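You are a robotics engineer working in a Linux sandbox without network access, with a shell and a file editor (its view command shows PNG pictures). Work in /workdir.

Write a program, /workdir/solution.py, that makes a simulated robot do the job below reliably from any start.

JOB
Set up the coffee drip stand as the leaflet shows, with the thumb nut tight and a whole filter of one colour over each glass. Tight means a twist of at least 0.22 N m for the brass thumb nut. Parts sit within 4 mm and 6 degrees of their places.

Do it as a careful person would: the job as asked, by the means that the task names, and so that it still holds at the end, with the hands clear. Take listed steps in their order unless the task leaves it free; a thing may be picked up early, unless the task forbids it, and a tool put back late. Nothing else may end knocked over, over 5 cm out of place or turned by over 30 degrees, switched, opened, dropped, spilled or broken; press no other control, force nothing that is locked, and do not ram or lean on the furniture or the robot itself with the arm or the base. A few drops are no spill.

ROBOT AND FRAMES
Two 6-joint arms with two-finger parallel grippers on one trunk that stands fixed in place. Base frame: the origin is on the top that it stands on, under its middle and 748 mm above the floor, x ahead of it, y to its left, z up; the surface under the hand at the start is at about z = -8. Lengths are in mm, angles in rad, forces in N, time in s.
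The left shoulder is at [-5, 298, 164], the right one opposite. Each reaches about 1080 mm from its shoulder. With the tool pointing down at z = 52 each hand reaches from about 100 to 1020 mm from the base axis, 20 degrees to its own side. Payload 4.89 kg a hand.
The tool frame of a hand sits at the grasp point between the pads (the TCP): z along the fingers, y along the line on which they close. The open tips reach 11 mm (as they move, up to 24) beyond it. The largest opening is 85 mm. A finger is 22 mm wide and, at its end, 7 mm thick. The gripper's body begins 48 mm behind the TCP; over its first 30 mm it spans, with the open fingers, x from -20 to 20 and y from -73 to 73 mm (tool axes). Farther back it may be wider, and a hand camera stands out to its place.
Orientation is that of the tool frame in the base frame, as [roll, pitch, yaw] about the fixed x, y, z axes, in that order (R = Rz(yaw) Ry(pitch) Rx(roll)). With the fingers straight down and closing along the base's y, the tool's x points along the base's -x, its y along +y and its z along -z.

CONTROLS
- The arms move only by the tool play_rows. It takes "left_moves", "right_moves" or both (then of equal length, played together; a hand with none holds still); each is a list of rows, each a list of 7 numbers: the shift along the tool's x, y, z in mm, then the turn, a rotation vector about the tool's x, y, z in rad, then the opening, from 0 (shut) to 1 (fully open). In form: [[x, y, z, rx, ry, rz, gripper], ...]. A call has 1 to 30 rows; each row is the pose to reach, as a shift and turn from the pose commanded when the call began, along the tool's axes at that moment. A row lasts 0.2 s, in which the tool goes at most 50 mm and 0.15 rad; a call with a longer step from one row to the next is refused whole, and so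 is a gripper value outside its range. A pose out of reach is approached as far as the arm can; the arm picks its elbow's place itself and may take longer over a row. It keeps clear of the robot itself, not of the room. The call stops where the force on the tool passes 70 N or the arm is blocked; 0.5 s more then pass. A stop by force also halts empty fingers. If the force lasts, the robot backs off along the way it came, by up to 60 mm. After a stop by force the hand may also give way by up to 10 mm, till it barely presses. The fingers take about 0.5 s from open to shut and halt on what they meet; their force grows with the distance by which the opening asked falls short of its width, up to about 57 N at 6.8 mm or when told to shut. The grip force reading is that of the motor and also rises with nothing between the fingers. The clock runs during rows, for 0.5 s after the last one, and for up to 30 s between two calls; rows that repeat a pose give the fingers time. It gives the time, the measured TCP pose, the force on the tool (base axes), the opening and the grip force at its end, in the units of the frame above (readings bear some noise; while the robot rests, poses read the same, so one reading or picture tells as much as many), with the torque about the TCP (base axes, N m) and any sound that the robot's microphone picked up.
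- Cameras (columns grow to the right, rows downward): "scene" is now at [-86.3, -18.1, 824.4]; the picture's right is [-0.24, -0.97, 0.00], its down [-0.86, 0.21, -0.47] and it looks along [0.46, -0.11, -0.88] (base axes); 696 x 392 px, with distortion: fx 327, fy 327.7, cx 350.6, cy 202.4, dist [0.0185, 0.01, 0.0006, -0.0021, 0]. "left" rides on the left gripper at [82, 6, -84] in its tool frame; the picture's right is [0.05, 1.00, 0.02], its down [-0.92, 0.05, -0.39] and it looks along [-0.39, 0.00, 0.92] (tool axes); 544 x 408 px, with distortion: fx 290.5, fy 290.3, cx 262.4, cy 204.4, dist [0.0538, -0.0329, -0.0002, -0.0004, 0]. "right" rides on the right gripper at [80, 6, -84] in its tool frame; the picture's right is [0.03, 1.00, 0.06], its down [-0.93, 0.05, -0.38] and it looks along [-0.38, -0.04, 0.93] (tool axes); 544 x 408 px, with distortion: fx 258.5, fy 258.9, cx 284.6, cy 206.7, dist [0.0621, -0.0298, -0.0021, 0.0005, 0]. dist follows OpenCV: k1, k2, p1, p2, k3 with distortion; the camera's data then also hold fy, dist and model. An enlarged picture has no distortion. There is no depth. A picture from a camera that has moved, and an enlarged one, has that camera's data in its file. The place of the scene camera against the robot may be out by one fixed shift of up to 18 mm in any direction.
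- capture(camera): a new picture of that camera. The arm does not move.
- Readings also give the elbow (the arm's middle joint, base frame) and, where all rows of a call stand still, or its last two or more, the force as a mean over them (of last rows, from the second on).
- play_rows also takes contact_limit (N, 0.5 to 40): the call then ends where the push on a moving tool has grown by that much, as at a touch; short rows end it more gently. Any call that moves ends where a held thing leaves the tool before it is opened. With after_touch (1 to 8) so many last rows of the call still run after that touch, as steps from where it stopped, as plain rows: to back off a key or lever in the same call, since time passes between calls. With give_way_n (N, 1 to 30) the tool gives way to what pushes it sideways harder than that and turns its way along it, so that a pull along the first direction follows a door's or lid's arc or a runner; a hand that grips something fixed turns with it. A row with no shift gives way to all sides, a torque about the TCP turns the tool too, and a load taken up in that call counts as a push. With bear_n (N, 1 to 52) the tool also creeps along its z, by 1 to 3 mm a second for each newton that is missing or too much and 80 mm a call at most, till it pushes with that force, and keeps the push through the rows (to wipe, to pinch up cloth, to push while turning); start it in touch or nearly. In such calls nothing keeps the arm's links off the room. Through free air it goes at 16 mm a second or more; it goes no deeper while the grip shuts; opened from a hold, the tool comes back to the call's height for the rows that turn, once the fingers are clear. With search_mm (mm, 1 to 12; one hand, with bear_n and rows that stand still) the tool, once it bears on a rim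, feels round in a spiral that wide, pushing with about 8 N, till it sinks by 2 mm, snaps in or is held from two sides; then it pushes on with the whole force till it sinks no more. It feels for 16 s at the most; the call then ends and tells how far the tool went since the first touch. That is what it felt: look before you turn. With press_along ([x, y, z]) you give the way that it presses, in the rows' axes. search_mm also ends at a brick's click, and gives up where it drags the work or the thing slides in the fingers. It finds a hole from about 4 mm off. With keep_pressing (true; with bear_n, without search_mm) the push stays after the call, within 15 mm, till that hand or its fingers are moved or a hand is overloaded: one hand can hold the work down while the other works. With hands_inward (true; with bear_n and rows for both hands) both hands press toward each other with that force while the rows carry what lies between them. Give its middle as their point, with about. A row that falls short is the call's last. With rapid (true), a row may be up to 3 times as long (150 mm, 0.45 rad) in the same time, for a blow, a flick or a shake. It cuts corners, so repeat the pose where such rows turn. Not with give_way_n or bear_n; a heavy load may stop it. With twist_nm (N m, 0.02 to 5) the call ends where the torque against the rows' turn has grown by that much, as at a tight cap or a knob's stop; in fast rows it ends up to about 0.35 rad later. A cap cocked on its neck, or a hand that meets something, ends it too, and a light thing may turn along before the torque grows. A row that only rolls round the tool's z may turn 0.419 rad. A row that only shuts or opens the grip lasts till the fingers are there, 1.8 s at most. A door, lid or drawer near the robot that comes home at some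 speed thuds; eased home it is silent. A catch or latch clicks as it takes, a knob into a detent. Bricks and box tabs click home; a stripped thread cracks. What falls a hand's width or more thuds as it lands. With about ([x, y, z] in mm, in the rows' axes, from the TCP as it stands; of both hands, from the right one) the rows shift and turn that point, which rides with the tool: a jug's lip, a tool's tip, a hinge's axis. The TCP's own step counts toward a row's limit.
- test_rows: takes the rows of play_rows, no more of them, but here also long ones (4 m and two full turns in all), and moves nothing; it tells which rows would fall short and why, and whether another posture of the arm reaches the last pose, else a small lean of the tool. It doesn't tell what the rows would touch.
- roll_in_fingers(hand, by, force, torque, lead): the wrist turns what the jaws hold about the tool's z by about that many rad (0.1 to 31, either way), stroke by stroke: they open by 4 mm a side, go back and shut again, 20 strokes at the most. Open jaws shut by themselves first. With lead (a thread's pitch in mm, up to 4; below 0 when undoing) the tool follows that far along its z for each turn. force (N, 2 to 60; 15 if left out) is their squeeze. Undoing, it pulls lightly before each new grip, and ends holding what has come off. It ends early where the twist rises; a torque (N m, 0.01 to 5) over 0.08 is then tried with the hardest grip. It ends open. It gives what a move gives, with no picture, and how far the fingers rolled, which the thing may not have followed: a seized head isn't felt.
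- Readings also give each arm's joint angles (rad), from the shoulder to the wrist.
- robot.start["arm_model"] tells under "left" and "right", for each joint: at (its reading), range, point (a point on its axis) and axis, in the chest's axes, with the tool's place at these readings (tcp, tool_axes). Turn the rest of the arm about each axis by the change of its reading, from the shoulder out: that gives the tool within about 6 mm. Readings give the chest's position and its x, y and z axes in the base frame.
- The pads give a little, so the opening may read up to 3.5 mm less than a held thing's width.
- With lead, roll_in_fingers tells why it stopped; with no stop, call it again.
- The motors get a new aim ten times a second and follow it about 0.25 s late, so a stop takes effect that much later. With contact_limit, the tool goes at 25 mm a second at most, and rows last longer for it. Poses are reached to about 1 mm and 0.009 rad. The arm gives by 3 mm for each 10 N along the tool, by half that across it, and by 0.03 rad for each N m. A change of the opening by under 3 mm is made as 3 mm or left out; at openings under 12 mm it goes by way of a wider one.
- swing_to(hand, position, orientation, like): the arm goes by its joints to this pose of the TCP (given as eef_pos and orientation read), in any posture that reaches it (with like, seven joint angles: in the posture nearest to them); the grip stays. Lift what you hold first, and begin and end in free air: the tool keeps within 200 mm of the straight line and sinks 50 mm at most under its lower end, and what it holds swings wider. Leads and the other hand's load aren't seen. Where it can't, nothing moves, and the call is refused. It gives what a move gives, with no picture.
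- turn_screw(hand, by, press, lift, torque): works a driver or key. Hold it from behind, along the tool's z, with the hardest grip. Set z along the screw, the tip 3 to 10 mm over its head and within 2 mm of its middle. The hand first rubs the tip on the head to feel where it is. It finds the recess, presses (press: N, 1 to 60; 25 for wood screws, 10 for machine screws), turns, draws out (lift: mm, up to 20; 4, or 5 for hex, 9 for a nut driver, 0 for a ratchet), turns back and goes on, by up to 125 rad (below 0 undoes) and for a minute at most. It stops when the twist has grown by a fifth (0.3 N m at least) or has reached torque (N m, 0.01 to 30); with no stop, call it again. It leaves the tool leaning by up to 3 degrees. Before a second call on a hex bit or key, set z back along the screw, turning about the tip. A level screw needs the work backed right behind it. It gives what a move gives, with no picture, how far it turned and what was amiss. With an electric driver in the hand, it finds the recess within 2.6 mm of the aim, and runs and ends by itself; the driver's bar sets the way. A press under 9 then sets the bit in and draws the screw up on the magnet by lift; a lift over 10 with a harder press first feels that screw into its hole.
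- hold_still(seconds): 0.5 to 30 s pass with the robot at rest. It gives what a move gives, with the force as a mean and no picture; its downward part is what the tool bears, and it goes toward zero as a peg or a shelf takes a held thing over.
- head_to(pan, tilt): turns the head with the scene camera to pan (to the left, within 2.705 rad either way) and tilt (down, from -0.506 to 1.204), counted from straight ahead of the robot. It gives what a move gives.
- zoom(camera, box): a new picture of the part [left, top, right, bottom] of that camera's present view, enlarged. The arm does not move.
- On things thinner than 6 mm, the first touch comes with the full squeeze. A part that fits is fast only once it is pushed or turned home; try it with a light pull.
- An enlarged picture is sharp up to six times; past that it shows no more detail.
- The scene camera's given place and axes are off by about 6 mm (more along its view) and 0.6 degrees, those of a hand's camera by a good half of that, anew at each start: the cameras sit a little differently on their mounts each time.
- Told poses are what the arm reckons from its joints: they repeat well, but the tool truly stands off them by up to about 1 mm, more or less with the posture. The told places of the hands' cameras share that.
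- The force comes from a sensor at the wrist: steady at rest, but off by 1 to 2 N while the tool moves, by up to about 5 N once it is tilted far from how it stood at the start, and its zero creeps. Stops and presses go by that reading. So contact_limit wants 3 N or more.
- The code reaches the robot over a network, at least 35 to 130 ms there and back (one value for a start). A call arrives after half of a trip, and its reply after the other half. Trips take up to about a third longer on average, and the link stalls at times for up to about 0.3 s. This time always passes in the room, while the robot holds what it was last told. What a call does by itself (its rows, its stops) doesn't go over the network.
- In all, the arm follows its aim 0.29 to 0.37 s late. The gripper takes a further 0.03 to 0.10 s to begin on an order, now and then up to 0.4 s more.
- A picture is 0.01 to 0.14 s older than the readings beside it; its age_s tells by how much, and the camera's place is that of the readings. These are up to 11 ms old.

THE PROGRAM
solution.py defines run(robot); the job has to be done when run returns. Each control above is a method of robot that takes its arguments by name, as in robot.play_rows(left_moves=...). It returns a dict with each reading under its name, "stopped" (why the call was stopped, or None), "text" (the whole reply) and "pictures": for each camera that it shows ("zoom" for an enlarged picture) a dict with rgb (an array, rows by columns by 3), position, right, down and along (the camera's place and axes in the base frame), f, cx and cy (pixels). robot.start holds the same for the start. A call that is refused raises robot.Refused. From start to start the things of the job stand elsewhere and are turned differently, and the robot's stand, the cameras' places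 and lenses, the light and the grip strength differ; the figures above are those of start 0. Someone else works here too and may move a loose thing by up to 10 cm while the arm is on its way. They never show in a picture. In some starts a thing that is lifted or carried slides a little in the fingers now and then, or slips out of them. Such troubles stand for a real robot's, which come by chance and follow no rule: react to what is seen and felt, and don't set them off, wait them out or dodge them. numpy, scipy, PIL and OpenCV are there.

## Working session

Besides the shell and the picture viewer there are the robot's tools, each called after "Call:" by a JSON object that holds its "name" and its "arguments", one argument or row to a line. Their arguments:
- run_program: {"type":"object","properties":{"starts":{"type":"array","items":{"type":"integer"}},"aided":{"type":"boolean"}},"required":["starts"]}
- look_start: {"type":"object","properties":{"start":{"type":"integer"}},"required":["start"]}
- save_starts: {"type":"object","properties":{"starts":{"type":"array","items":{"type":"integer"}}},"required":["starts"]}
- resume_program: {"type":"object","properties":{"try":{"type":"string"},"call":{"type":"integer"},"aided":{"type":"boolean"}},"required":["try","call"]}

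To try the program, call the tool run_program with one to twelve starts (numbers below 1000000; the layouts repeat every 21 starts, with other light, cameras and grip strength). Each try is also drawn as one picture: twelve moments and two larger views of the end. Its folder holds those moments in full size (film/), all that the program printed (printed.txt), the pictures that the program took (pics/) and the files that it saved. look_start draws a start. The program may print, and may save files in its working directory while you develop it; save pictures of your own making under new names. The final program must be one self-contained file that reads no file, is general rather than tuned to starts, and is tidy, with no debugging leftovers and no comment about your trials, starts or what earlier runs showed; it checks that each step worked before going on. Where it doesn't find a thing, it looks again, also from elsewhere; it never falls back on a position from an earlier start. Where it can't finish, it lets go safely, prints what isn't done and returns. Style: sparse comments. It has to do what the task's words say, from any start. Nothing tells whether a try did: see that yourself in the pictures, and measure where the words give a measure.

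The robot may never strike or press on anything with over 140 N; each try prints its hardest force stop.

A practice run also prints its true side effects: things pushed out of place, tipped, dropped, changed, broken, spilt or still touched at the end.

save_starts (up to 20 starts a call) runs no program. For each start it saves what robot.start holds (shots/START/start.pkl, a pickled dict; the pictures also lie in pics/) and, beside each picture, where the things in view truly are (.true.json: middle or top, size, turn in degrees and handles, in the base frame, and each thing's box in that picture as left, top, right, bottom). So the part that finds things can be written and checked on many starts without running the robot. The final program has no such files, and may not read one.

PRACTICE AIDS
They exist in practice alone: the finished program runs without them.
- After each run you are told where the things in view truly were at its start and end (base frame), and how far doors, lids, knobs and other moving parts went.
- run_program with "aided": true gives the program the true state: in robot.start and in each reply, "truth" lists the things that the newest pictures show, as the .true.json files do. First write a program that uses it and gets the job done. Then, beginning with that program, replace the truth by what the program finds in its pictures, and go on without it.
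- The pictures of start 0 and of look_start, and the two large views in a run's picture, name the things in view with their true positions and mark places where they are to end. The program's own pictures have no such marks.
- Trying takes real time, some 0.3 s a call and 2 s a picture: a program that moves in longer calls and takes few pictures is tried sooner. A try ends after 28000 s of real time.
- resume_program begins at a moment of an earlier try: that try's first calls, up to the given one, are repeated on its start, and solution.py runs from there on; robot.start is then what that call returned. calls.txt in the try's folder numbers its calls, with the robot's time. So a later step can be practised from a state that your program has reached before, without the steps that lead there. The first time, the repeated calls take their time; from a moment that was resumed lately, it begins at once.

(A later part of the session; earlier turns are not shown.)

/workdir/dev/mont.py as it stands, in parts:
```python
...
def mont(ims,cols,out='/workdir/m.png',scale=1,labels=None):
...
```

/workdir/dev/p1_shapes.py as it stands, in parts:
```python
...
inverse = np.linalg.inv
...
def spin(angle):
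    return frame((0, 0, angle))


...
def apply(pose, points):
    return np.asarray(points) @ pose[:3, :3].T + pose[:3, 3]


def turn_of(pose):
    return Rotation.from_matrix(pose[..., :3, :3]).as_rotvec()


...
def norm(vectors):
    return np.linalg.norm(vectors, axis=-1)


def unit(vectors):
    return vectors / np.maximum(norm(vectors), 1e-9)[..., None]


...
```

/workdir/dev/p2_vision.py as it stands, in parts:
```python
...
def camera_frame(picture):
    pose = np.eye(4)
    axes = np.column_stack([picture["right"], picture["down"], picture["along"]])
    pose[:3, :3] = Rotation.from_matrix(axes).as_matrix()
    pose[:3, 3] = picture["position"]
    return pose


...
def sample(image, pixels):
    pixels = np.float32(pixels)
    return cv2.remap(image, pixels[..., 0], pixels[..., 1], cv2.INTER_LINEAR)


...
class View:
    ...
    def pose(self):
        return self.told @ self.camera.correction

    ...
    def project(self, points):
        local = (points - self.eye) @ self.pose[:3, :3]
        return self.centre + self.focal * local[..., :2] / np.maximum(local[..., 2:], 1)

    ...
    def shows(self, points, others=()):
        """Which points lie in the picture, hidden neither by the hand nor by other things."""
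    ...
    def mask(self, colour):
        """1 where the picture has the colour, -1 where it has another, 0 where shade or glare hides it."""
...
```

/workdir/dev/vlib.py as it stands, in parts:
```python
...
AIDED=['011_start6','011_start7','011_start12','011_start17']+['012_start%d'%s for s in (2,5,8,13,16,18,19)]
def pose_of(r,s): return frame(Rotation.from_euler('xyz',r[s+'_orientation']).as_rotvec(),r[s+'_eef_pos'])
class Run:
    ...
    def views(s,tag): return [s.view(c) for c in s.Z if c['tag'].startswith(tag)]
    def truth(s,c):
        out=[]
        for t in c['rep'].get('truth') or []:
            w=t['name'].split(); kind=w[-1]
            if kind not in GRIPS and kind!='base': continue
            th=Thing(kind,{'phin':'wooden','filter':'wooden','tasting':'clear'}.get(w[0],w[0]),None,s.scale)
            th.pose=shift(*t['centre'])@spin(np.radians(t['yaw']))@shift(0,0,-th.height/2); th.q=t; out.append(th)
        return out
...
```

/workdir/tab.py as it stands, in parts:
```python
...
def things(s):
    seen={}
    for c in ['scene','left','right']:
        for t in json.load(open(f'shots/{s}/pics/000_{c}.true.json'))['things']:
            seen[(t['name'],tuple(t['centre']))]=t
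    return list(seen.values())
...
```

```bash
cd /workdir/dev; cat p3_arm.py; cat aided_job.py; cat rec.py
```

```text
# ---------------------------------------------------------------- arms

UPPER_ARM, FOREARM, WRIST_OFFSET, KNUCKLE, TOOL = 425, 392, 134, 100, 242
WIDEST = 85.0
TWIST_RANGE = 2.9


def tip_reach(opening):
    """How far the fingertips reach beyond the TCP."""
    return np.sqrt(57.15 ** 2 - (opening / 2 - 5) ** 2) - 33.1


def hand_balls(opening):
    """The hand as rows of x, y, z and radius in the tool frame."""
    half, tip = opening / 2, tip_reach(opening)
    finger = [(x, half + 3.5, tip - 3.5, 4) for x in (-7.5, 0, 7.5)]
    finger += [(x, half + 7 + k * k / 2, tip - 13 - 9 * k, 7.5 + k) for x in (-4, 4) for k in range(4)]
    finger += [(x, half + 9, tip - 46, 10) for x in (-10, 10)]
    finger += list(np.linspace((0, half + 23, tip - 55, 14), (0, 57, -68 - 0.28 * opening, 14), 4))
    finger += [(0, 18, -72, 22)]
    body = [(0, 0, z, 42) for z in (-125, -160, -200)]
    body += [(0, 0, -TOOL, 58), (82, 0, -103, 25), (55, 0, -115, 14), (-42, 0, -106, 26)]
    return np.vstack([finger, np.multiply(finger, (1, -1, 1, 1)), body])


def straight(start, end, count=24):
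    change = inverse(start) @ end
    turn = turn_of(change)
    return np.array([start @ frame(turn * k, change[:3, 3] * k) for k in np.linspace(0, 1, count)])


def paced(path, step):
    """Poses for successive rows along a path, easing in and out."""
    changes = inverse(path[:-1]) @ path[1:]
    turns = turn_of(changes)
    costs = np.maximum(norm(changes[:, :3, 3]) / step, norm(turns) / min(0.14, step / 150))
    marks = np.r_[0, np.cumsum(costs + 1e-9)]
    count = int(np.ceil(marks[-1])) + 1
    speeds = np.r_[0.5, np.ones(count - 2), 0.5]
    places = np.interp(np.cumsum(speeds) / speeds.sum() * marks[-1], marks, np.arange(len(path)))
    poses = []
    for place in places:
        k = min(int(place), len(changes) - 1)
        poses.append(path[k] @ frame(turns[k] * (place - k), changes[k, :3, 3] * (place - k)))
    return np.array(poses)


class Arm:
    def __init__(self, robot, side):
        self.robot, self.side = robot, side
        self.sign = 1 if side == "left" else -1
        start = robot.start
        self.foot = np.add(start["chest position"], start["arm_model"][side]["point"][0])
        self.read(start)
        self.aim, self.agreed = self.pose, 1
        self.opening = min(self.gap, WIDEST)
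        self.load, self.hold = None, None
        self.camera = Camera(robot, side, self.pose)

    def read(self, reply):
        turn = Rotation.from_euler("xyz", reply[f"{self.side}_orientation"]).as_rotvec()
        self.pose = frame(turn, reply[f"{self.side}_eef_pos"])
        self.gap = reply[f"{self.side}_finger_gap"]
        self.squeeze = reply[f"{self.side}_finger_force"]
        self.force = np.array(reply[f"{self.side}_force"])
        self.torque = np.array(reply[f"{self.side}_wrist_torque"])

    def posture(self, poses):
        """For tool poses: the margin to the limits of reach, the wrist's twist and balls round the links."""
        tcp, axis, back = poses[:, :3, 3] - self.foot, poses[:, :3, 2], poses[:, :3, 0]
        wrist = tcp - TOOL * axis
        radius = norm(wrist[:, :2])
        azimuth = np.arctan2(wrist[:, 1], wrist[:, 0])
        azimuth += self.sign * np.arcsin(np.minimum(WRIST_OFFSET / radius, 1))
        ahead = np.c_[np.cos(azimuth), np.sin(azimuth), 0 * azimuth]
        across = np.cross(UP, ahead)
        inward = -self.sign * across
        knuckle = unit(np.cross(axis, across))
        twist = np.arctan2(dot(np.cross(knuckle, back), axis), -dot(knuckle, back))
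        joint = wrist - KNUCKLE * knuckle
        end = joint - WRIST_OFFSET * inward
        span = norm(end)
        bend = np.clip((span ** 2 + UPPER_ARM ** 2 - FOREARM ** 2) / (2 * span * UPPER_ARM), -1, 1)
        rise = np.arctan2(end[:, 2], dot(end, ahead)) + np.arccos(bend)
        elbow = UPPER_ARM * (np.cos(rise)[:, None] * ahead + np.sin(rise)[:, None] * UP)

        def from_shoulder(point):
            return norm(point - np.clip(dot(point, inward), 0, 140)[:, None] * inward)

        margin = np.min([span - 162, 795 - span, radius - 215, 100 * (TWIST_RANGE - abs(twist)),
                         100 * (2.8 - abs(azimuth)), 200 * (0.85 - abs(dot(axis, across))),
                         from_shoulder(tcp - 60 * axis) - 158,
                         from_shoulder(tcp + 85 * back - 100 * axis) - 105], axis=0)
        links = [joint] + [end + k * (elbow - end) for k in (0, 0.2, 0.4, 0.7, 1)]
        links += [elbow + WRIST_OFFSET * inward, WRIST_OFFSET * inward]
        return margin, twist, np.stack(links, 1) + self.foot

    def limbs(self):
        """The upper arm and the forearm, as things for the other arm to keep off."""
        links = self.posture(self.pose[None])[2][0]
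        return [Thing("link", pose=frame(swing(UP, unit(links[b] - links[a])), links[a]))
                for a, b in ((7, 6), (5, 1))]

    def clearance(self, poses, things, opening, carried=()):
        """Least distance from the arm, and from points that it carries, to the things, for each pose."""
        balls = hand_balls(opening)
        if len(carried):
            balls = np.vstack([balls, np.pad(carried, ((0, 0), (0, 1)))])
        links = self.posture(poses)[2][:, :-1]
        centres = np.einsum("nij,kj->nki", poses[:, :3, :3], balls[:, :3]) + poses[:, None, :3, 3]
        centres = np.concatenate([centres, links], 1)
        radii = np.r_[balls[:, 3], np.full(links.shape[1], 58)]
        gaps = np.full(centres.shape[:2], 100.0)
        for thing in things:
            near = norm(centres - thing.middle) - radii < 1.6 * thing.radius + thing.height / 2 + 50
            gaps[near] = np.minimum(gaps[near], thing.distance(centres[near]) - radii[near.nonzero()[1]])
        return gaps.min(1)

    def rows(self, poses):
        changes = inverse(self.aim) @ np.asarray(poses)
        return np.c_[changes[:, :3, 3], turn_of(changes),
                     np.full(len(changes), self.opening / WIDEST)].tolist()

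    def play(self, poses, **options):
        """Plays poses as rows. Returns why that ended early, or None."""
        while len(poses):
            far = norm(turn_of(inverse(self.aim) @ np.asarray(poses[:30]))) > 2.95
            count = int(np.argmax(far)) + 1 if far.any() else len(far)
            batch, poses = poses[:count], poses[count:]
            reply = self.robot.play_rows(**{f"{self.side}_moves": self.rows(batch)}, **options)
            self.read(reply)
            error = inverse(batch[-1]) @ self.pose
            short = norm(error[:3, 3]) > 4 or norm(turn_of(error)) > 0.04
            stop = reply["stopped"] or ("out of reach" if "out of reach" in reply["text"] and short else None)
            if stop or "bear_n" in options:
                self.aim, self.agreed = self.pose, 1
            else:
                # Rows count from the commanded pose, which the readings only scatter about.
                self.agreed += 1
                self.aim = batch[-1] @ frame(turn_of(error) / self.agreed, error[:3, 3] / self.agreed)
            if stop:
                return stop
        return None

    def line(self, goal, step=25.0, **options):
        return self.play(paced(straight(self.aim, goal), step), **options)

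    def open_to(self, opening):
        self.opening = float(np.clip(opening, 0, WIDEST))
        self.play([self.aim])

    def polar(self, pose):
        """A pose as the wrist's bearing and distance from the foot, the height, the lean and the twist."""
        wrist = apply(pose, (0, 0, -TOOL)) - self.foot
        bearing = np.arctan2(wrist[1], wrist[0])
        level = spin(-bearing) @ pose @ DOWN
        lean = swing(UP, level[:3, 2])
        about = self.posture(pose[None])[1][0] + 0.4 * self.sign
        twist = about + wrap(heading_of(frame(-lean) @ level) - about)
        return np.array([bearing, norm(wrist[:2]), pose[2, 3], lean[0], lean[1], twist])

    def from_polar(self, values):
        bearing, radius, height, lean_x, lean_y, twist = values
        pose = spin(bearing) @ frame((lean_x, lean_y, 0), (radius, 0, 0)) @ spin(twist) @ DOWN
        pose[:3, 3] += self.foot + TOOL * pose[:3, 2]
        pose[2, 3] = height
        return pose

    def route(self, goal, things, opening):
        """The lowest way round the foot to a pose that keeps clear of the things."""
        carried = apply(self.hold, self.load.hull()) if self.load else ()
        ends = self.polar(self.aim), self.polar(goal)
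        best, best_slack = None, -12.0
        for height in np.arange(min(ends[0][2], ends[1][2]), 480, 30):
            for ring in ((0, 2000), (340, 680)):
                vias = [np.r_[end[0], np.clip(end[1], *ring), max(end[2], height), end[3:]] for end in ends]
                values = np.vstack([np.linspace(ends[0], vias[0], 10), np.linspace(*vias, 45),
                                    np.linspace(vias[1], ends[1], 10)])
                path = np.array([self.from_polar(v) for v in values])
                margin = self.posture(path)[0]
                if margin.min() < min(0, margin[0], margin[-1]) - 3:
                    continue
                gaps = self.clearance(path, things, opening, carried)
                wanted = np.min([gaps[k] - 3 + 0.15 * norm(path[:, :3, 3] - path[k, :3, 3])
                                 for k in (0, -1)], axis=0)
                slack = np.min(gaps - np.minimum(wanted, 25))
                if slack >= 0:
                    return path
                if slack > best_slack:
                    best, best_slack = path, slack
        if best is None:
            raise Trouble(f"no clear way for the {self.side} arm")
        return best

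    def travel(self, goal, things, opening=None):
        opening = self.opening if opening is None else min(opening, WIDEST)
        path = self.route(goal, things, max(opening, self.gap))
        self.opening = opening
        stop = self.play(paced(path, 36.0 if self.load else 47.0))
        if stop:
            raise Trouble(f"the {self.side} arm stopped on its way: {stop}")

    def look(self, points=None, box=None):
        return self.camera.view(self.pose, points, box, hand_balls(self.gap))


def upright(place, heading=0.0, lean=0.0):
    return shift(*place) @ spin(heading) @ DOWN @ pitch(-lean)

def grasp_frame(part, heading, lean):
    grip = GRIPS[part.kind]
    pivot = grip.height * part.scale + 11 + 8 * (abs(np.sin(lean)) + abs(np.cos(lean)) - 1)
    return upright((0, 0, pivot), heading, lean) @ shift(0, 0, 11 - tip_reach(grip.width * part.scale))

def viewpoint(arm, target, distance, heading, lean):
    spot = arm.camera.mount[:3, 3] + distance * np.array([-0.2, 0, 0.98])
    return upright(target, heading, lean) @ shift(*-spot)

class Job:
    def __init__(self, robot):
        self.robot = robot
        self.arms = [Arm(robot, s) for s in ("left", "right")]
        self.scene = Camera(robot, 'scene', camera_frame(robot.start['pictures']['scene']))
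        self.fixed = [Thing('trunk', pose=np.eye(4))] + [Thing('foot', pose=shift(*a.foot[:2], 0)) for a in self.arms]
        self.base, self.leaflet = Thing('base', 'wooden'), Thing('leaflet')
        self.parts = [Thing('glass', 'clear'), Thing('glass', 'clear'), Thing('bridge', 'wooden'), Thing('nut', 'brass')]
        self.parts += [Thing(k, c) for k in ('saucer', 'chamber', 'press', 'lid') for c in ('green', 'red')]
        self.active = None
    def things(self, arm, *but):
        return self.arms[1 - self.arms.index(arm)].limbs() + [t for t in self.fixed + [self.base, self.leaflet] + self.parts if t.pose is not None and t not in but and all(t is not a.load for a in self.arms)]
    def name(self, t):
        return {'base':'phin stand base','bridge':'filter bridge','nut':'brass thumb nut','leaflet':'drip stand leaflet'}.get(t.kind, f'{t.colour} phin {t.kind}')
    def sync(self):
        R = self.robot; s = R.truth['phin stand base']['size'][0] / 260
        for t in [self.base, self.leaflet] + self.parts[2:]:
            q = R.truth.get(self.name(t))
            if not q: continue
            if t.kind == 'leaflet':
                t.pose = shift(*q['centre'][:2], q['foot_top_z'][0]) @ spin(np.radians(q['yaw'] + 90)) @ shift(-96, 0, 0)
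            else:
                t.scale = s; t.pose = shift(*q['centre']) @ spin(np.radians(q['yaw'])) @ shift(0, 0, -t.height / 2); t.q = q
        for q in R.glasses:
            g = min(self.parts[:2], key=lambda g: 45 if g.pose is None else norm(g.middle - q['centre']))
            g.scale = s; g.pose = shift(*q['centre']) @ shift(0, 0, -g.height / 2); g.q = q
    def park(self, arm):
        arm.travel(arm.from_polar([arm.sign * 1.25, 520, 340, 0, 0, -0.3*arm.sign]), self.things(arm))
    def use(self, arm):
        if self.active not in (None, arm): self.park(self.active)
        self.active = arm
    def survey(self):
        self.robot.tag = 'survey'
        for arm in self.arms:
            if arm.pose[2, 3] < 335: arm.line(shift(0, 0, 340 - arm.pose[2, 3]) @ arm.aim, 45)
        order = sorted(self.arms, key=lambda a: a.sign * a.pose[1, 3])
        if order[1].sign * order[1].pose[1, 3] < 700: self.park(order[1])
        for arm in order:
            self.use(arm)
            for x, y, hd in ((170, 30, -1.4), (400, 110, 0), (400, 370, 0), (400, 630, 0)):
                arm.travel(upright((x, arm.sign * y, 400), hd * arm.sign, -0.22), self.things(arm))
                arm.look(box=(0, 0, .66, .66)); self.sync(); arm.look(box=(.34, 0, 1, .66)); self.sync()
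        self.use(None)
        self.robot.head_to(pan=0.0, tilt=1.0)
        for box in ((.2, .15, .6, .75), (.4, .15, .8, .75)):
            self.scene.view(np.eye(4), box=box); self.sync()
    def go_view(self, arm, target, distance, lean, twist=None, opening=None):
        poses = np.array([viewpoint(arm, target, distance + d, h, lean + l) for d in (0, 60) for l in (0, -.2, .2, .45) for h in circle(24)])
        cost = np.repeat([0, 1, 1, 2, 2, 3, 3, 4], 24).astype(float)
        margin, tw, _ = arm.posture(poses)
        if twist is None: twist = 0.5 * arm.posture(arm.aim[None])[1][0]
        cost += abs(tw - twist)
        cost[(margin < 5) | (arm.clearance(poses, self.things(arm), WIDEST) < 25)] = np.inf
        if not np.isfinite(cost.min()): raise Trouble('no view')
        self.use(arm)
        arm.travel(poses[cost.argmin()], self.things(arm), opening)
    def calibrate(self, arm):
        self.robot.tag = 'calib'
        for d, lean, tw in ((380, -0.2, -2.6), (270, 0.25, -1.4), (330, -0.65, 0), (240, -0.2, 0.3), (380, 0.2, 1.5), (260, -0.2, 2.6)):
            self.go_view(arm, self.base.middle - (0, 0, 25), d, lean, tw)
            arm.look(apply(self.base.pose, self.base.hull())); self.sync()
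    def plan(self, part):
        width = GRIPS[part.kind].width * part.scale
        heads = (0, np.pi) if part.kind == 'bridge' else circle(24)
        opts = [(h, l) for l in (0, .1, -.1, .2, -.2, .33, -.33, .46, -.46, .6, -.6) for h in heads]
        grasps = np.array([part.pose @ grasp_frame(part, h, l) for h, l in opts])
        leans = abs(np.array(opts)[:, 1])
        hovers = shift(0, 0, 20) @ grasps @ shift(0, 0, -45)
        out = []
        for arm in self.arms:
            m1, tw, _ = arm.posture(grasps); m2 = arm.posture(hovers)[0]
            ok = np.flatnonzero(np.minimum(m1, m2) > 0)
            if not len(ok): continue
            for spare in (14, 8):
                gaps = np.min([arm.clearance(p[ok], self.things(arm, part), width + spare) for p in (grasps, (grasps + hovers) / 2, hovers)], 0)
                far = norm(part.middle[:2] - arm.foot[:2])
                sc = np.minimum(gaps, 6) + 0.1 * np.minimum(gaps, 20) - 8 * leans[ok] - 0.4 * abs(tw[ok]) - (spare < 10) * 1.5 - far / 120 + (arm is self.active) * 0.7 + np.minimum(np.minimum(m1, m2)[ok], 10) / 10 - 3 * (leans[ok] > GRIPS[part.kind].lean)
                k = sc.argmax(); out.append((sc[k], arm, grasps[ok[k]], hovers[ok[k]], width + spare, gaps[k], opts[ok[k]]))
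        return max(out, key=lambda o: o[0])
    def around(self, t, extra):
        return t.middle + (t.radius + extra) * np.vstack([np.eye(3)[:2], -np.eye(3)[:2]])
    def pick(self, part):
        self.robot.tag = f'pick {part}'
        arm = self.plan(part)[1]
        self.go_view(arm, part.middle, 270, -0.1, None, WIDEST)
        arm.look(box=(0, 0, 1, 1)); self.sync()
        arm.look(np.vstack([apply(part.pose, part.hull()), self.around(part, 15)])); self.sync()
        for _ in range(3):
            sc, arm, grasp, hover, op, gap, o = self.plan(part); was = part.middle
            self.use(arm)
            arm.travel(hover, self.things(arm), op)
            arm.look(np.vstack([apply(part.pose, part.hull()), self.around(part, 8)])); self.sync()
            if norm(part.middle - was) < 2: break
            print('  MOVED', part, was, part.middle, self.robot.n)
        stop = arm.line(grasp, 5, contact_limit=6)
        arm.look(np.vstack([apply(part.pose, part.hull()), self.around(part, 8)])); self.sync()
        if norm(part.middle - was) > 2: print('  MOVED late', part, was, part.middle, self.robot.n)
        if stop: print('  early touch', part, (arm.pose - grasp)[:3, 3].round(1))
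        w = GRIPS[part.kind].width * part.scale
        arm.open_to(w - 4.5)
        print(f'{self.robot.n} {part} {arm.side} lean {o[1]} clr {gap:.0f} w {w:.1f} gap {arm.gap} sq {arm.squeeze} tilt {part.q["tilt"]}', end=' ')
        hold = inverse(arm.pose) @ part.pose; hold[1, 3] = 0
        if arm.squeeze < 6 or abs(arm.gap - w) > 3.5:
            arm.open_to(op); arm.line(hover); raise Trouble('missed')
        arm.load, arm.hold = part, hold
        stop = arm.play(paced(np.concatenate([straight(arm.aim, shift(0, 0, 14) @ arm.aim), straight(shift(0, 0, 14) @ arm.aim, hover)]), 14))
        if stop: raise Trouble(stop)
        return arm
    def place(self, arm, part, side):
        self.robot.tag = f'place {part}'
        s = part.scale; seat = SEATS[part.kind]
        def seatpose(): return self.base.pose @ shift(side * SPAN * s, 0, seat.height * s)
        heads = np.array((0, np.pi) if part.kind == 'bridge' else circle(24))
        best = None
        for off in ([(0, 65), (0, -65)] if part.kind == 'bridge' else [(-50, 0), (-25, 0)]):
            ends = np.array([seatpose() @ spin(h) @ inverse(arm.hold) for h in heads])
            up = {'glass': 110}.get(part.kind, seat.depth * s + 40)
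            looks = np.array([shift(*(off[0] * unit(e[:2, 0]) + off[1] * unit(e[:2, 1])), up) @ e for e in ends])
            m, tw, _ = arm.posture(ends); m = np.minimum(m, arm.posture(looks)[0])
            obst = [t for t in self.things(arm) if not (part.kind == 'press' and t.kind == 'chamber' and t.colour == part.colour)]
            g1 = arm.clearance(ends, obst, arm.gap + 9)
            g2 = arm.clearance(looks, self.things(arm), arm.gap, apply(arm.hold, part.hull()))
            sc = np.minimum(g1, 15) + np.minimum(g2, 20) - abs(tw - arm.posture(arm.aim[None])[1][0]) - 100 * (m < 0) + abs(off[0]) / 8
            k = sc.argmax()
            if best is None or sc[k] > best[0]: best = sc[k], heads[k], looks[k], g1[k], g2[k]
        _, h, look, g1, g2 = best
        arm.travel(look, self.things(arm))
        part.pose = arm.pose @ arm.hold; exp = part.middle
        arm.look(np.vstack([apply(part.pose, part.hull()), apply(seatpose(), part.hull() * (1.4, 1.4, 1))])); self.sync()
        d = part.middle - exp
        print(f'| clr {g1:.0f} {g2:.0f} inhand {d.round(1)} tilt {part.q["tilt"]} gap {arm.gap}', end=' ')
        if norm(d) > 2: arm.hold = inverse(arm.pose) @ shift(*d) @ arm.pose @ arm.hold
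        if arm.squeeze < 6: raise Trouble('lost')
        end = seatpose() @ spin(h) @ inverse(arm.hold)
        above = shift(0, 0, seat.depth * s + 6) @ end
        over = shift(0, 0, look[2, 3] - end[2, 3] - 10) @ end
        stop = arm.play(paced(np.concatenate([straight(arm.aim, over), straight(over, above)]), 22))
        if stop: raise Trouble(stop)
        e0 = (arm.pose - above)[:2, 3]; arm.play([above]); err = np.r_[e0, (arm.pose - above)[:2, 3]]
        stop = arm.line(shift(0, 0, 8.5 if part.kind == 'press' else -5) @ end, 3, contact_limit=4)
        print(f'err {err.round(1)} touch {arm.pose[2, 3] - end[2, 3]:.1f}', end=' ')
        arm.open_to(arm.gap + (3.5 if part.kind == 'press' else 9)); arm.load = None
        part.pose = seatpose()
        arm.play(paced(np.concatenate([straight(arm.aim, over), straight(over, shift(0, 0, 25) @ look)]), 25))
        arm.look(apply(seatpose(), part.hull() * (1.4, 1.4, 1))); self.sync()
        print('=>', (part.pose - seatpose())[:3, 3].round(1), part.q['tilt'])
    def screw(self, arm, nut):
        self.robot.tag = 'screw'
        s = nut.scale; w = 30 * s
        def at(tw):
            p = nut.pose @ grasp_frame(nut, 0, 0) @ shift(0,0,1.5)
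            return p @ spin(arm.posture(p[None])[1][0] - tw)
        arm.travel(shift(0, 0, 30) @ at(2.7), self.things(arm, nut), w + 12)
        arm.line(at(2.7), 10)
        for i in range(10):
            arm.open_to(w - 3.5)
            a = arm.aim; t0 = arm.posture(a[None])[1][0]
            rows = [[0, 0, 0, 0, 0, 5.4 * k / 16, arm.opening / 85] for k in range(1, 17)]
            rep = self.robot.play_rows(**{arm.side + '_moves': rows}, bear_n=4, twist_nm=0.15); arm.read(rep); arm.aim = arm.pose
            t1 = arm.posture(arm.pose[None])[1][0]
            print('  stroke', round(t0 - t1, 2), arm.pose[:3, 3].round(1), arm.force, arm.torque[2], nut.q['centre'], nut.q['yaw'], self.base.q['yaw'], (rep['stopped'] or '')[:60])
            if rep['stopped'] and t1 > -1: break
            arm.open_to(w + 9)
            n = int(np.ceil((2.7 - t1) / .41))
            rep2 = self.robot.play_rows(**{arm.side + '_moves': [[0, 0, 0, 0, 0, -(2.7 - t1) * k / n, arm.opening / 85] for k in range(1, n + 1)]}); arm.read(rep2); arm.aim = arm.pose
            arm.line(at(2.7))
            if rep['stopped']: break
        arm.open_to(0)
        for i in range(5):
            stop = arm.play([arm.aim @ spin(0.04 * k) for k in (0,0,0,1, 2, 3, 4, 4, 4)], bear_n=15)
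            arm.look(self.around(nut, 25)); self.sync()
            print('  tight', arm.force, arm.torque[2], nut.q['yaw'], self.base.q['yaw'], stop)
            if abs(arm.torque[2]) > 0.4: break
        arm.open_to(w + 12); arm.line(shift(0, 0, 50) @ arm.aim)

def run(robot):
    j = Job(robot); j.sync(); j.survey()
    print([str(p) for p in j.parts if p.pose is None])
    for arm in j.arms:
        try: j.calibrate(arm)
        except Trouble as e: print('TROUBLE',e)
    for part, side in zip(j.parts, (1, -1, 0, 0) + (1, -1) * 4):
        for attempt in range(3):
            try:
                arm = j.pick(part); j.place(arm, part, side)
                if part.kind == 'nut': j.screw(arm, part)
                break
            except Trouble as e:
                print('\n  TROUBLE', robot.n, part, e)
                arm = j.active; arm.look(box=(0, 0, 1, 1))
                if arm.load and arm.squeeze > 6: return
                if arm.load: part.pose = arm.pose @ arm.hold
                arm.load = None; j.sync(); arm.line(shift(0, 0, 60) @ arm.aim); arm.look(box=(0, 0, 1, 1)); j.sync(); print('  now', part.q['centre'], part.q['tilt'])
    j.use(None)


import pickle as _pk, sys as _sys, time as _time
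class Recorder:
    """dev only: logs all calls and replies"""
    def __init__(s, robot):
        s._r=robot; s.start=robot.start; s.Refused=robot.Refused; s.n=0; s.truth={}; s.t0=_time.time(); s.tag=''; s.t=0
        s.f=open('log.txt','w'); s._note(robot.start); s._dump('start',{},robot.start,[])
    def _note(s,rep):
        gl=[t for t in rep.get('truth') or [] if t['name']=='tasting glass']
        for t in rep.get('truth') or []:
            if t['name']!='tasting glass': s.truth[t['name']]=t
        s.glasses=gl
    def _dump(s,name,kw,rep,stack):
        rep=dict(rep); rep['pictures']={c:{k:v for k,v in p.items() if k!='rgb'} for c,p in rep.get('pictures',{}).items()}
        with open('calls.pkl','ab') as f: _pk.dump(dict(n=s.n,name=name,kw=kw,rep=rep,stack=stack,tag=s.tag),f)
    def __getattr__(s,name):
        def call(**kw):
            f=_sys._getframe(1); stack=[]
            while f and f.f_code.co_name!='run': stack.append(f.f_code.co_name); f=f.f_back
            rep=getattr(s._r,name)(**kw); s.n+=1; s._note(rep); s._dump(name,kw,rep,stack); s.t=rep.get('t',s.t)
            h=kw.get('hand') or ('left' if 'left_moves' in kw else 'right' if 'right_moves' in kw else None)
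            line=f"{s.n} t={s.t} real={_time.time()-s.t0:.0f} {name} {'<'.join(stack[:4])} [{s.tag}] { {k:(len(v) if 'moves' in k else v) for k,v in kw.items()} }"
            if h and h+'_eef_pos' in rep: line+=f" {rep[h+'_eef_pos']} gap {rep[h+'_finger_gap']} sq {rep[h+'_finger_force']} F{rep[h+'_force']} T{rep[h+'_wrist_torque']}"
            ex={k:v for k,v in rep.items() if not k.startswith(('left_','right_','chest','head','left joints','right joints','stopped in')) and k not in('text','truth','pictures','t','taken') and v}
            print(line,ex or '',file=s.f,flush=True)
            return rep
        return call
_run=run
def run(robot):
    import contextlib, traceback
    with open('out.txt','w',buffering=1) as f, contextlib.redirect_stdout(f):
        try: _run(Recorder(robot))
        except Exception: traceback.print_exc(file=f); print('CRASH',file=_sys.stderr)
```

View /workdir/runs/013_start18/pics/000_scene.png

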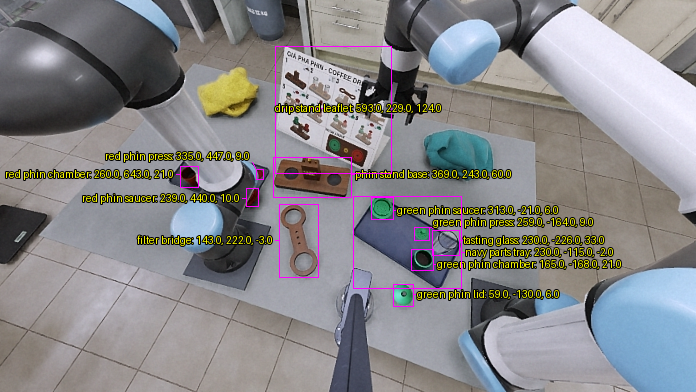

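```bash
cd /workdir; cat runs/013_start18/pics/000_scene.json | head -60; cat dev/vlib.py dev/t_search.py dev/data.py dev/mont.py tab.py; cat dev/fake.py
```

```text
{"position": [-86.8, 18.5, 824.1], "right": [0.2435, -0.9699, 0.0], "down": [-0.8568, -0.2151, -0.4687], "along": [0.4546, 0.1141, -0.8834], "f": 266.4, "cx": 344.9, "cy": 190.7, "fy": 266.8, "dist": [0.0779, -0.0167, 0.0012, 0.0004, 0], "model": "radial", "age_s": 0.022}import sys,time; sys.path.insert(0,'/workdir/dev')
from data import *
from mont import mont
for _f in ('p1_shapes','p2_vision','p3_arm'): exec(compile(open(f'/workdir/dev/{_f}.py').read(),f'/workdir/dev/{_f}.py','exec'))
np.set_printoptions(suppress=True,precision=2,linewidth=200)
AIDED=['011_start6','011_start7','011_start12','011_start17']+['012_start%d'%s for s in (2,5,8,13,16,18,19)]
def pose_of(r,s): return frame(Rotation.from_euler('xyz',r[s+'_orientation']).as_rotvec(),r[s+'_eef_pos'])
class Run:
    def __init__(s,name):
        s.name=name; s.C=calls(name); s.start=s.C[0]['rep']
        s.cams={c:Camera(s,c,pose_of(s.start,c) if c!='scene' else np.eye(4)) for c in ('left','right','scene')}
        s.Z=[c for c in s.C if c['name']=='zoom']
        s.scale=next((t['size'][0]/260 for c in s.C for t in c['rep'].get('truth') or [] if t['name']=='phin stand base'),1)
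        try:
            cal=pickle.load(open(f'/workdir/dev/cal/{name}.pkl','rb')); s.scale=cal['scale']; s.base=Thing('base','wooden',cal['base'],s.scale)
            for c in ('left','right'): s.cams[c].correction=cal[c]; s.cams[c].table_colours=cal[c+'w']
        except FileNotFoundError: pass
    def view(s,c):
        if isinstance(c,int): c=next(z for z in s.Z if z['n']==c)
        cam=c['kw']['camera']; p=dict(c['rep']['pictures']['zoom'],rgb=rgb(c['file'])); b=None
        if cam!='scene':
            b=hand_balls(c['state'][cam+'_finger_gap']); b[:,:3]=apply(pose_of(c['state'],cam),b[:,:3])
        v=s.cams[cam].develop(p,b); v.call=c
        return v
    def views(s,tag): return [s.view(c) for c in s.Z if c['tag'].startswith(tag)]
    def truth(s,c):
        out=[]
        for t in c['rep'].get('truth') or []:
            w=t['name'].split(); kind=w[-1]
            if kind not in GRIPS and kind!='base': continue
            th=Thing(kind,{'phin':'wooden','filter':'wooden','tasting':'clear'}.get(w[0],w[0]),None,s.scale)
            th.pose=shift(*t['centre'])@spin(np.radians(t['yaw']))@shift(0,0,-th.height/2); th.q=t; out.append(th)
        return out
def draw(view,things,others=(),k=1,offset=0,crop=None):
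    im=cv2.resize(view.rgb[...,::-1],None,fx=k,fy=k,interpolation=cv2.INTER_CUBIC)
    for t in things:
        o=view.outline(t,[x for x in others if x is not t])
        if not len(o[0]): continue
        px=(view.trace(t,o,offset)[1]+.5)*k-.5
        for p in px: cv2.circle(im,tuple((p*8).round().astype(int).tolist()),8,(255,255,0),-1,cv2.LINE_AA,3)
    if crop:
        c=view.project(things[0].middle)*k; r=(things[0].radius*1.3+things[0].height*.3)/view.grain(things[0].middle)*k; z=crop/2/r
        im=cv2.warpAffine(im,np.float32([[z,0,crop/2-c[0]*z],[0,z,crop/2-c[1]*z]]),(crop,crop))
    return im
from vlib import *
def leaflet(R):
    q=next(t for c in R.C for t in c['rep'].get('truth') or [] if 'leaflet' in t['name'])
    return Thing('leaflet',pose=shift(*q['centre'][:2], q['foot_top_z'][0]) @ spin(np.radians(q['yaw'] + 90)) @ shift(-96, 0, 0))
if __name__=='__main__':
  ims=[];lb=[]
  for name in sys.argv[1:] or AIDED:
    R=Run(name); V=[v for v in R.views('survey') if v.camera.name!='scene']
    T=[t for v in V for t in R.truth(v.call)]
    cor={c:c.correction for c in R.cams.values()}
    for c in cor: c.correction=np.eye(4)
    known=[leaflet(R)]; out=[]; t00=time.time()
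    for kind,col in [('base','wooden'),('bridge','wooden')]+[(k,c) for k in ('saucer','chamber','lid','press') for c in ('green','red')]+[('nut','brass')]+[('glass','clear')]*2:
        t0=time.time()
        if kind=='base':
            sc,t=search(Thing(kind,col),V,SEARCH_SPOTS[(SEARCH_SPOTS[:,0]>200)&(abs(SEARCH_SPOTS[:,1])<400)]-5*UP,[0],UNMEASURED,known,15)
            for c in cor: c.correction=cor[c]
        else: sc,t=search(Thing(kind,col,None,R.scale),V,SEARCH_SPOTS+(R.base.pose[2,3]+3)*UP,[0],LOOSE,known)
        e=min(norm(x.middle-t.middle) for x in T if str(x)==str(t)) if t.pose is not None else 999
        wrong=max([s for s,y in search.last[1] if min(norm(x.middle-y.middle) for x in T if str(x)==str(t))>20],default=0)
        out.append(f'{kind[:3]} {sc:.2f}/{wrong:.2f} e{e:.0f}'+('!!' if e>5 else '')+(f' {time.time()-t0:.0f}s' if time.time()-t0>2 else ''))
        for s_,y in search.last[1]:
            bad=min(norm(x.middle-y.middle) for x in T if str(x)==str(t))>20
            if kind not in ('base','bridge') and ((bad and s_>.4) or (y is t and s_<.6)):
                fit(y,[v for v in V if v.shows(y.hull()).mean()>.8],LOOSE,known[:2]); k=int(np.argmax(fit.last[2])); agreement(y,fit.last[0][k],[]); ims.append(draw(fit.last[0][k],[y],k=3,offset=fit.last[1][k],crop=210)); lb.append(f'{name[9:]} {kind[:3]} {"BAD" if bad else "ok"} {s_:.2f} {np.array(agreement.last)}')
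        if t.pose is not None: known.append(t)
    print(name[4:],f'{time.time()-t00:.0f}s',' | '.join(out),flush=True)
  mont(ims[:28],7,labels=lb)
import pickle,glob,cv2,numpy as np,os
def calls(run):
    run=run if run.startswith('/') else '/workdir/runs/'+run
    out=[]
    with open(run+'/calls.pkl','rb') as f:
        while True:
            try: out.append(pickle.load(f))
            except EOFError: break
    files=sorted(glob.glob(run+'/pics/*_zoom.png'),key=lambda p:int(os.path.basename(p).split('_')[0]))
    z=[c for c in out if c['name']=='zoom']
    assert len(z)==len(files),(len(z),len(files))
    last=out[0]['rep']
    for c,f in zip(z,files): c['file']=f
    for c in out:
        if 'left_eef_pos' in c['rep']: last=c['rep']
        c['state']=last
    for k,p in out[0]['rep']['pictures'].items(): p['rgb']=rgb(run+f'/pics/000_{k}.png')
    return out
def rgb(f): return cv2.imread(f)[...,::-1].copy()
import cv2,numpy as np,sys
def mont(ims,cols,out='/workdir/m.png',scale=1,labels=None):
    ims=[cv2.imread(i) if isinstance(i,str) else i for i in ims]
    ims=[np.ascontiguousarray(cv2.cvtColor(i,cv2.COLOR_GRAY2BGR) if i.ndim==2 else i) for i in ims]
    if scale!=1: ims=[cv2.resize(i,None,fx=scale,fy=scale,interpolation=cv2.INTER_AREA if scale<1 else cv2.INTER_CUBIC) for i in ims]
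    h=max(i.shape[0] for i in ims);w=max(i.shape[1] for i in ims)
    rows=(len(ims)+cols-1)//cols
    M=np.zeros((rows*h,cols*w,3),np.uint8)
    for k,i in enumerate(ims):
        y,x=k//cols*h,k%cols*w
        M[y:y+i.shape[0],x:x+i.shape[1]]=i
        if labels:
            cv2.putText(M,str(labels[k]),(x+3,y+13),0,0.42,(0,0,0),3); cv2.putText(M,str(labels[k]),(x+3,y+13),0,0.42,(0,255,255),1)
    cv2.imwrite(out,M)
if __name__=='__main__':
    mont(sys.argv[3:],int(sys.argv[1]),scale=float(sys.argv[2]))
import json,pickle,collections,sys,os
def things(s):
    seen={}
    for c in ['scene','left','right']:
        for t in json.load(open(f'shots/{s}/pics/000_{c}.true.json'))['things']:
            seen[(t['name'],tuple(t['centre']))]=t
    return list(seen.values())
if __name__=='__main__':
  for s in [0,21,13,34]:
    print(s)
    for t in things(s): print('  ',t['name'],t['centre'],t.get('size'),t.get('yaw'),t.get('tilt'))
  for s in sorted(map(int,os.listdir('shots'))):
    print(s,s%21,[(t['name'],t['tilt']) for t in things(s) if (t.get('tilt') or 0)>2])
"""kinematic stand-in to catch crashes before a real run"""
import pickle,sys,os,runpy,numpy as np
from scipy.spatial.transform import Rotation as Rot
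sys.path.insert(0,'/workdir'); os.chdir('/workdir')
from tab import things
class Fake:
    class Refused(Exception): pass
    def __init__(s,n):
        s.start=pickle.load(open(f'shots/{n}/start.pkl','rb')); s.T=things(n); s.start['truth']=s.T
        s.st={k:v for k,v in s.start.items() if k not in('pictures','arm_model')}; s.st['text']=''
    def play_rows(s,**kw):
        for h in('left','right'):
            rows=kw.get(h+'_moves')
            if not rows: continue
            a=np.vstack([np.zeros(7),rows]); d=np.diff(a,axis=0)
            assert len(rows)<=30 and np.linalg.norm(d[:,:3],axis=1).max()<=50
            R=Rot.from_euler('xyz',s.st[h+'_orientation'])
            s.st[h+'_eef_pos']=(s.st[h+'_eef_pos']+R.apply(a[-1,:3])).tolist(); s.st[h+'_orientation']=(R*Rot.from_rotvec(a[-1,3:6])).as_euler('xyz').tolist()
            s.st[h+'_finger_gap']=round(a[-1,6]*85+3,1); s.st[h+'_finger_force']=20; s.st['t']+=len(rows)*.2+.8
        return dict(s.st,pictures={})
    def zoom(s,camera,box): return dict(stopped=None,text='',truth=s.T,pictures={'zoom':s.start['pictures'][camera]})
    def head_to(s,**k): return dict(s.st,pictures={})
f=Fake(int(sys.argv[1])); os.makedirs('/tmp/f',exist_ok=True); os.chdir('/tmp/f')
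src=open('/workdir/solution.py').read().replace("if norm(d) > 2: arm.hold","if 0: arm.hold").replace("if part.kind == 'nut': j.screw","if 0: j.screw")
g={}; exec(compile(src,'/workdir/solution.py','exec'),g); g['run'](f); print(f.st['t'])
```

```bash
cd /workdir; cd dev; cat > t_label.py <<'E'
from vlib import *
ims=[];lb=[]
for name in AIDED:
    R=Run(name); V=R.views('calib')+[v for v in R.views('survey') if v.camera.name!='scene']
    b=R.base
    ty=[t for c in R.C if c['tag']=='calib' for t in R.truth(c) if t.kind=='base'][-1]
    if (inverse(b.pose)@ty.pose)[0,0]<0: b.pose=b.pose@spin(np.pi)
    for s in (-1,1):
        X,Z=np.meshgrid(np.linspace(-30,30,120),np.linspace(115,20,190))
        P=apply(b.pose,b.scale*np.stack([-s*X,s*15+0*X,Z],-1))
        n=b.pose[:3,1]*s; c=P.mean((0,1))
        q=[unit(v.eye-c)@n*v.shows(P.reshape(-1,3)[::50]).mean() for v in V]
        v=V[np.argmax(q)]
        px=v.project(P)
        m=sample(v.mask('brass'),px)
        ims.append(np.hstack([sample(v.rgb,px)[...,::-1],cv2.cvtColor(np.uint8(127+127*m),cv2.COLOR_GRAY2BGR)])); lb.append(f'{name[9:]} {s} {max(q):.2f}')
mont(ims,6,labels=lb)
E
python3 t_label.py
```

```text
(no output)
```

View /workdir/m.png

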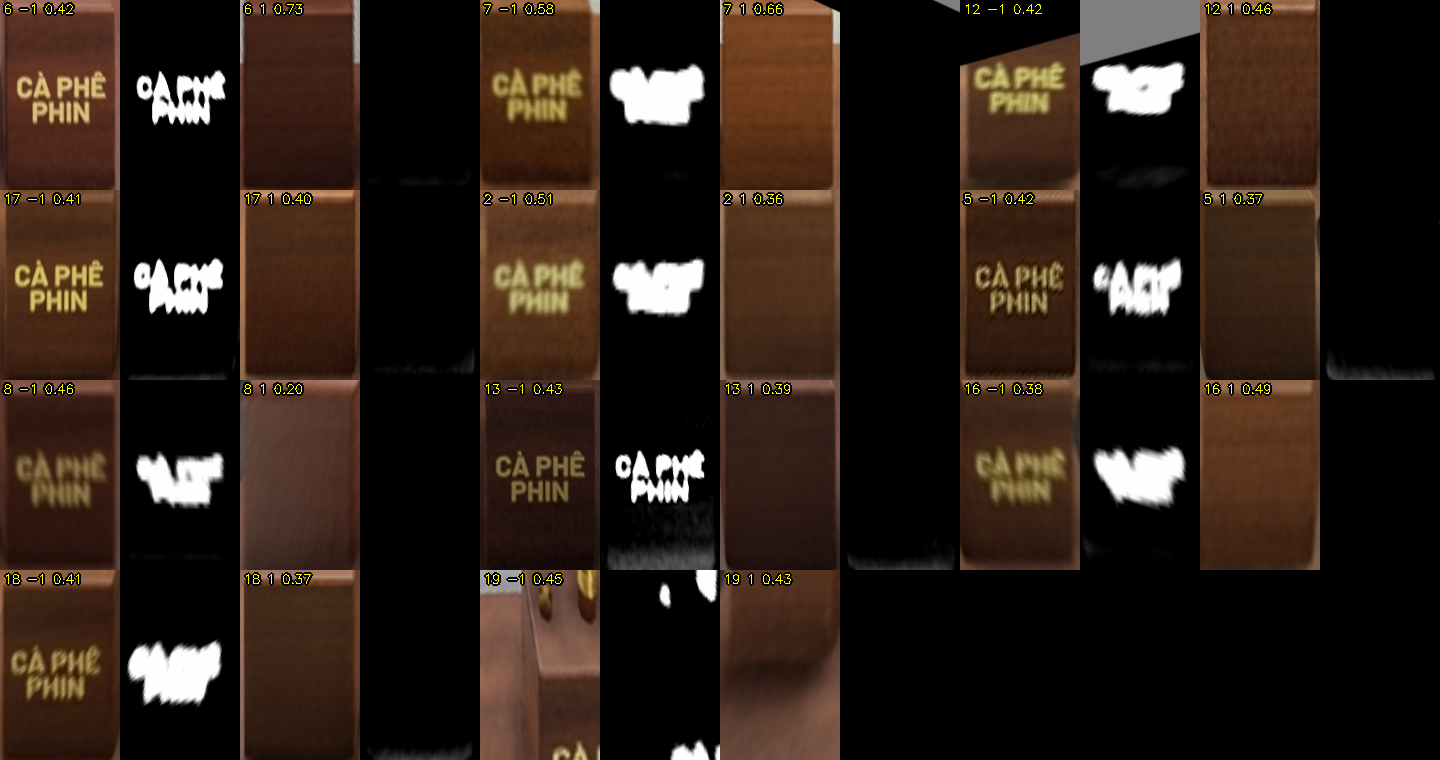

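```bash
cd /workdir/dev; cat > t_a.py <<'E'
from vlib import *
os.chdir('/workdir'); sys.path.insert(0,'/workdir')
from tab import things
for s in range(21):
    st=pickle.load(open(f'shots/{s}/start.pkl','rb'))
    T=things(s)+(things(s+21) if s+21<40 else [])
    g={(round(t['centre'][0],-1),round(t['centre'][1],-1)):(round(np.hypot(t['centre'][0]-60,abs(t['centre'][1])-420)),t['foot_top_z'][1]) for t in T if t['name']=='tasting glass'}
    print(s,np.round(st['left_eef_pos']),np.round(st['right_eef_pos']),g)
R=Run('011_start7'); d=[]
for c in R.Z:
    cam=c['kw']['camera']
    if cam=='scene': continue
    e=inverse(pose_of(c['state'],cam))@camera_frame(c['rep']['pictures']['zoom'])@inverse(R.cams[cam].mount)
    d.append((norm(e[:3,3]),norm(turn_of(e))*1000))
print(np.percentile(d,[50,90,100],axis=0))
E
python3 t_a.py; grep -n "place clear glass" ../runs/011_start7/log.txt | head -9 | cut -c1-230; cat ../runs/011_start7/out.txt | cut -c1-220 | head -8
```

```text
0 [562.   2. 324.] [ 230. -918.  339.] {(360.0, -540.0): (323, 77.0), (200.0, 220.0): (242, 77.0)}
1 [558.  62. 358.] [ 350. -865.  292.] {(340.0, 200.0): (352, 76.0), (420.0, -630.0): (420, 76.0), (420.0, -640.0): (419, 76.0)}
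2 [154. 796. 303.] [472.  49. 282.] {(340.0, 590.0): (324, 72.0), (430.0, 530.0): (385, 72.0)}
3 [398. 494. 264.] [386.  47. 318.] {(390.0, 610.0): (383, 74.0), (280.0, -220.0): (292, 74.0)}
4 [208. 918. 350.] [388.   9. 356.] {(280.0, -250.0): (279, 75.0), (340.0, 580.0): (327, 75.0)}
5 [208. 913. 304.] [474.  22. 308.] {(340.0, 510.0): (297, 75.0), (330.0, -360.0): (272, 86.0), (320.0, -360.0): (271, 86.0)}
6 [540. 152. 336.] [ 415. -809.  256.] {(190.0, 230.0): (227, 70.0), (430.0, -640.0): (425, 70.0)}
7 [207. 915. 298.] [466.  90. 313.] {(280.0, 660.0): (319, 72.0), (160.0, -270.0): (183, 72.0)}
8 [559.  48. 307.] [ 444. -830.  316.] {(210.0, -670.0): (291, 66.0), (290.0, -700.0): (364, 66.0)}
9 [365. 493. 301.] [383.  61. 290.] {(350.0, 610.0): (345, 70.0), (260.0, 600.0): (267, 70.0)}
10 [208. 917. 354.] [472.  47. 250.] {(300.0, 570.0): (282, 76.0), (290.0, -280.0): (270, 76.0)}
11 [640.  97. 292.] [ 370. -851.  278.] {(330.0, 190.0): (357, 68.0), (290.0, -670.0): (336, 68.0)}
12 [301. 774. 342.] [475.  -0. 345.] {(290.0, 550.0): (260, 66.0), (210.0, 500.0): (172, 66.0)}
13 [350. 897. 269.] [474.   9. 295.] {(280.0, 670.0): (338, 70.0), (280.0, -220.0): (303, 75.0), (280.0, 600.0): (286, 80.0)}
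14 [144. 790. 293.] [385.  55. 297.] {(390.0, 500.0): (343, 72.0), (300.0, 520.0): (264, 72.0), (400.0, 500.0): (344, 72.0)}
15 [202. 802. 271.] [473.  38. 271.] {(130.0, -270.0): (166, 84.0), (200.0, -280.0): (204, 84.0)}
16 [587. 335. 333.] [ 552. -104.  272.] {(310.0, 300.0): (275, 70.0), (420.0, -510.0): (375, 70.0)}
17 [314. 785. 353.] [474.  27. 300.] {(320.0, 530.0): (281, 73.0), (290.0, -270.0): (280, 73.0)}
18 [208. 914. 333.] [388.  23. 356.] {(350.0, 630.0): (353, 71.0), (230.0, -230.0): (258, 71.0)}
19 [562. 307. 345.] [ 400. -640.  417.] {(320.0, 160.0): (372, 73.0), (450.0, -590.0): (423, 73.0)}
20 [405. 446. 256.] [472.  51. 294.] {(370.0, 590.0): (354, 80.0), (290.0, -230.0): (302, 80.0)}
[[ 0.44  1.85]
 [ 0.65  3.1 ]
 [ 0.92 35.83]]
68:68 t=103.3 real=92 play_rows play<travel<place [place clear glass] {'left_moves': 16} [508.3, 238.2, 189.8] gap 55.6 sq 23.2 F[0.2, 0.5, -2.7] T[-0.07, 0.04, 0.0] 
69:69 t=103.3 real=93 zoom view<look<place [place clear glass] {'camera': 'left', 'box': [197, 1, 364, 320]} 
70:70 t=105.7 real=96 play_rows play<place [place clear glass] {'left_moves': 8} [459.5, 244.7, 91.4] gap 55.6 sq 23.8 F[0.1, 0.2, -2.2] T[-0.04, 0.02, 0.0] 
71:71 t=107.8 real=98 play_rows play<line<place [place clear glass] {'left_moves': 7, 'contact_limit': 4} [459.0, 244.7, 80.0] gap 55.2 sq 23.9 F[0.5, -0.5, -1.9] T[0.06, 0.04, 0.0] {'stopped': "stopped in row 7 (left hand): the f
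72:72 t=108.9 real=99 play_rows play<open_to<place [place clear glass] {'left_moves': 1} [459.0, 244.7, 80.0] gap 64.8 sq 0.1 F[0.1, -0.1, -0.2] T[0.03, 0.0, 0.01] 
73:73 t=111.2 real=101 play_rows play<place [place clear glass] {'left_moves': 8} [508.6, 237.9, 215.4] gap 64.8 sq 0.0 F[0.2, -0.5, -0.1] T[0.06, 0.03, -0.01] 
74:74 t=111.2 real=101 zoom view<look<place [place clear glass] {'camera': 'left', 'box': [217, 4, 348, 145]} cat: ../runs/011_start7/out.txt: No such file or directory
```

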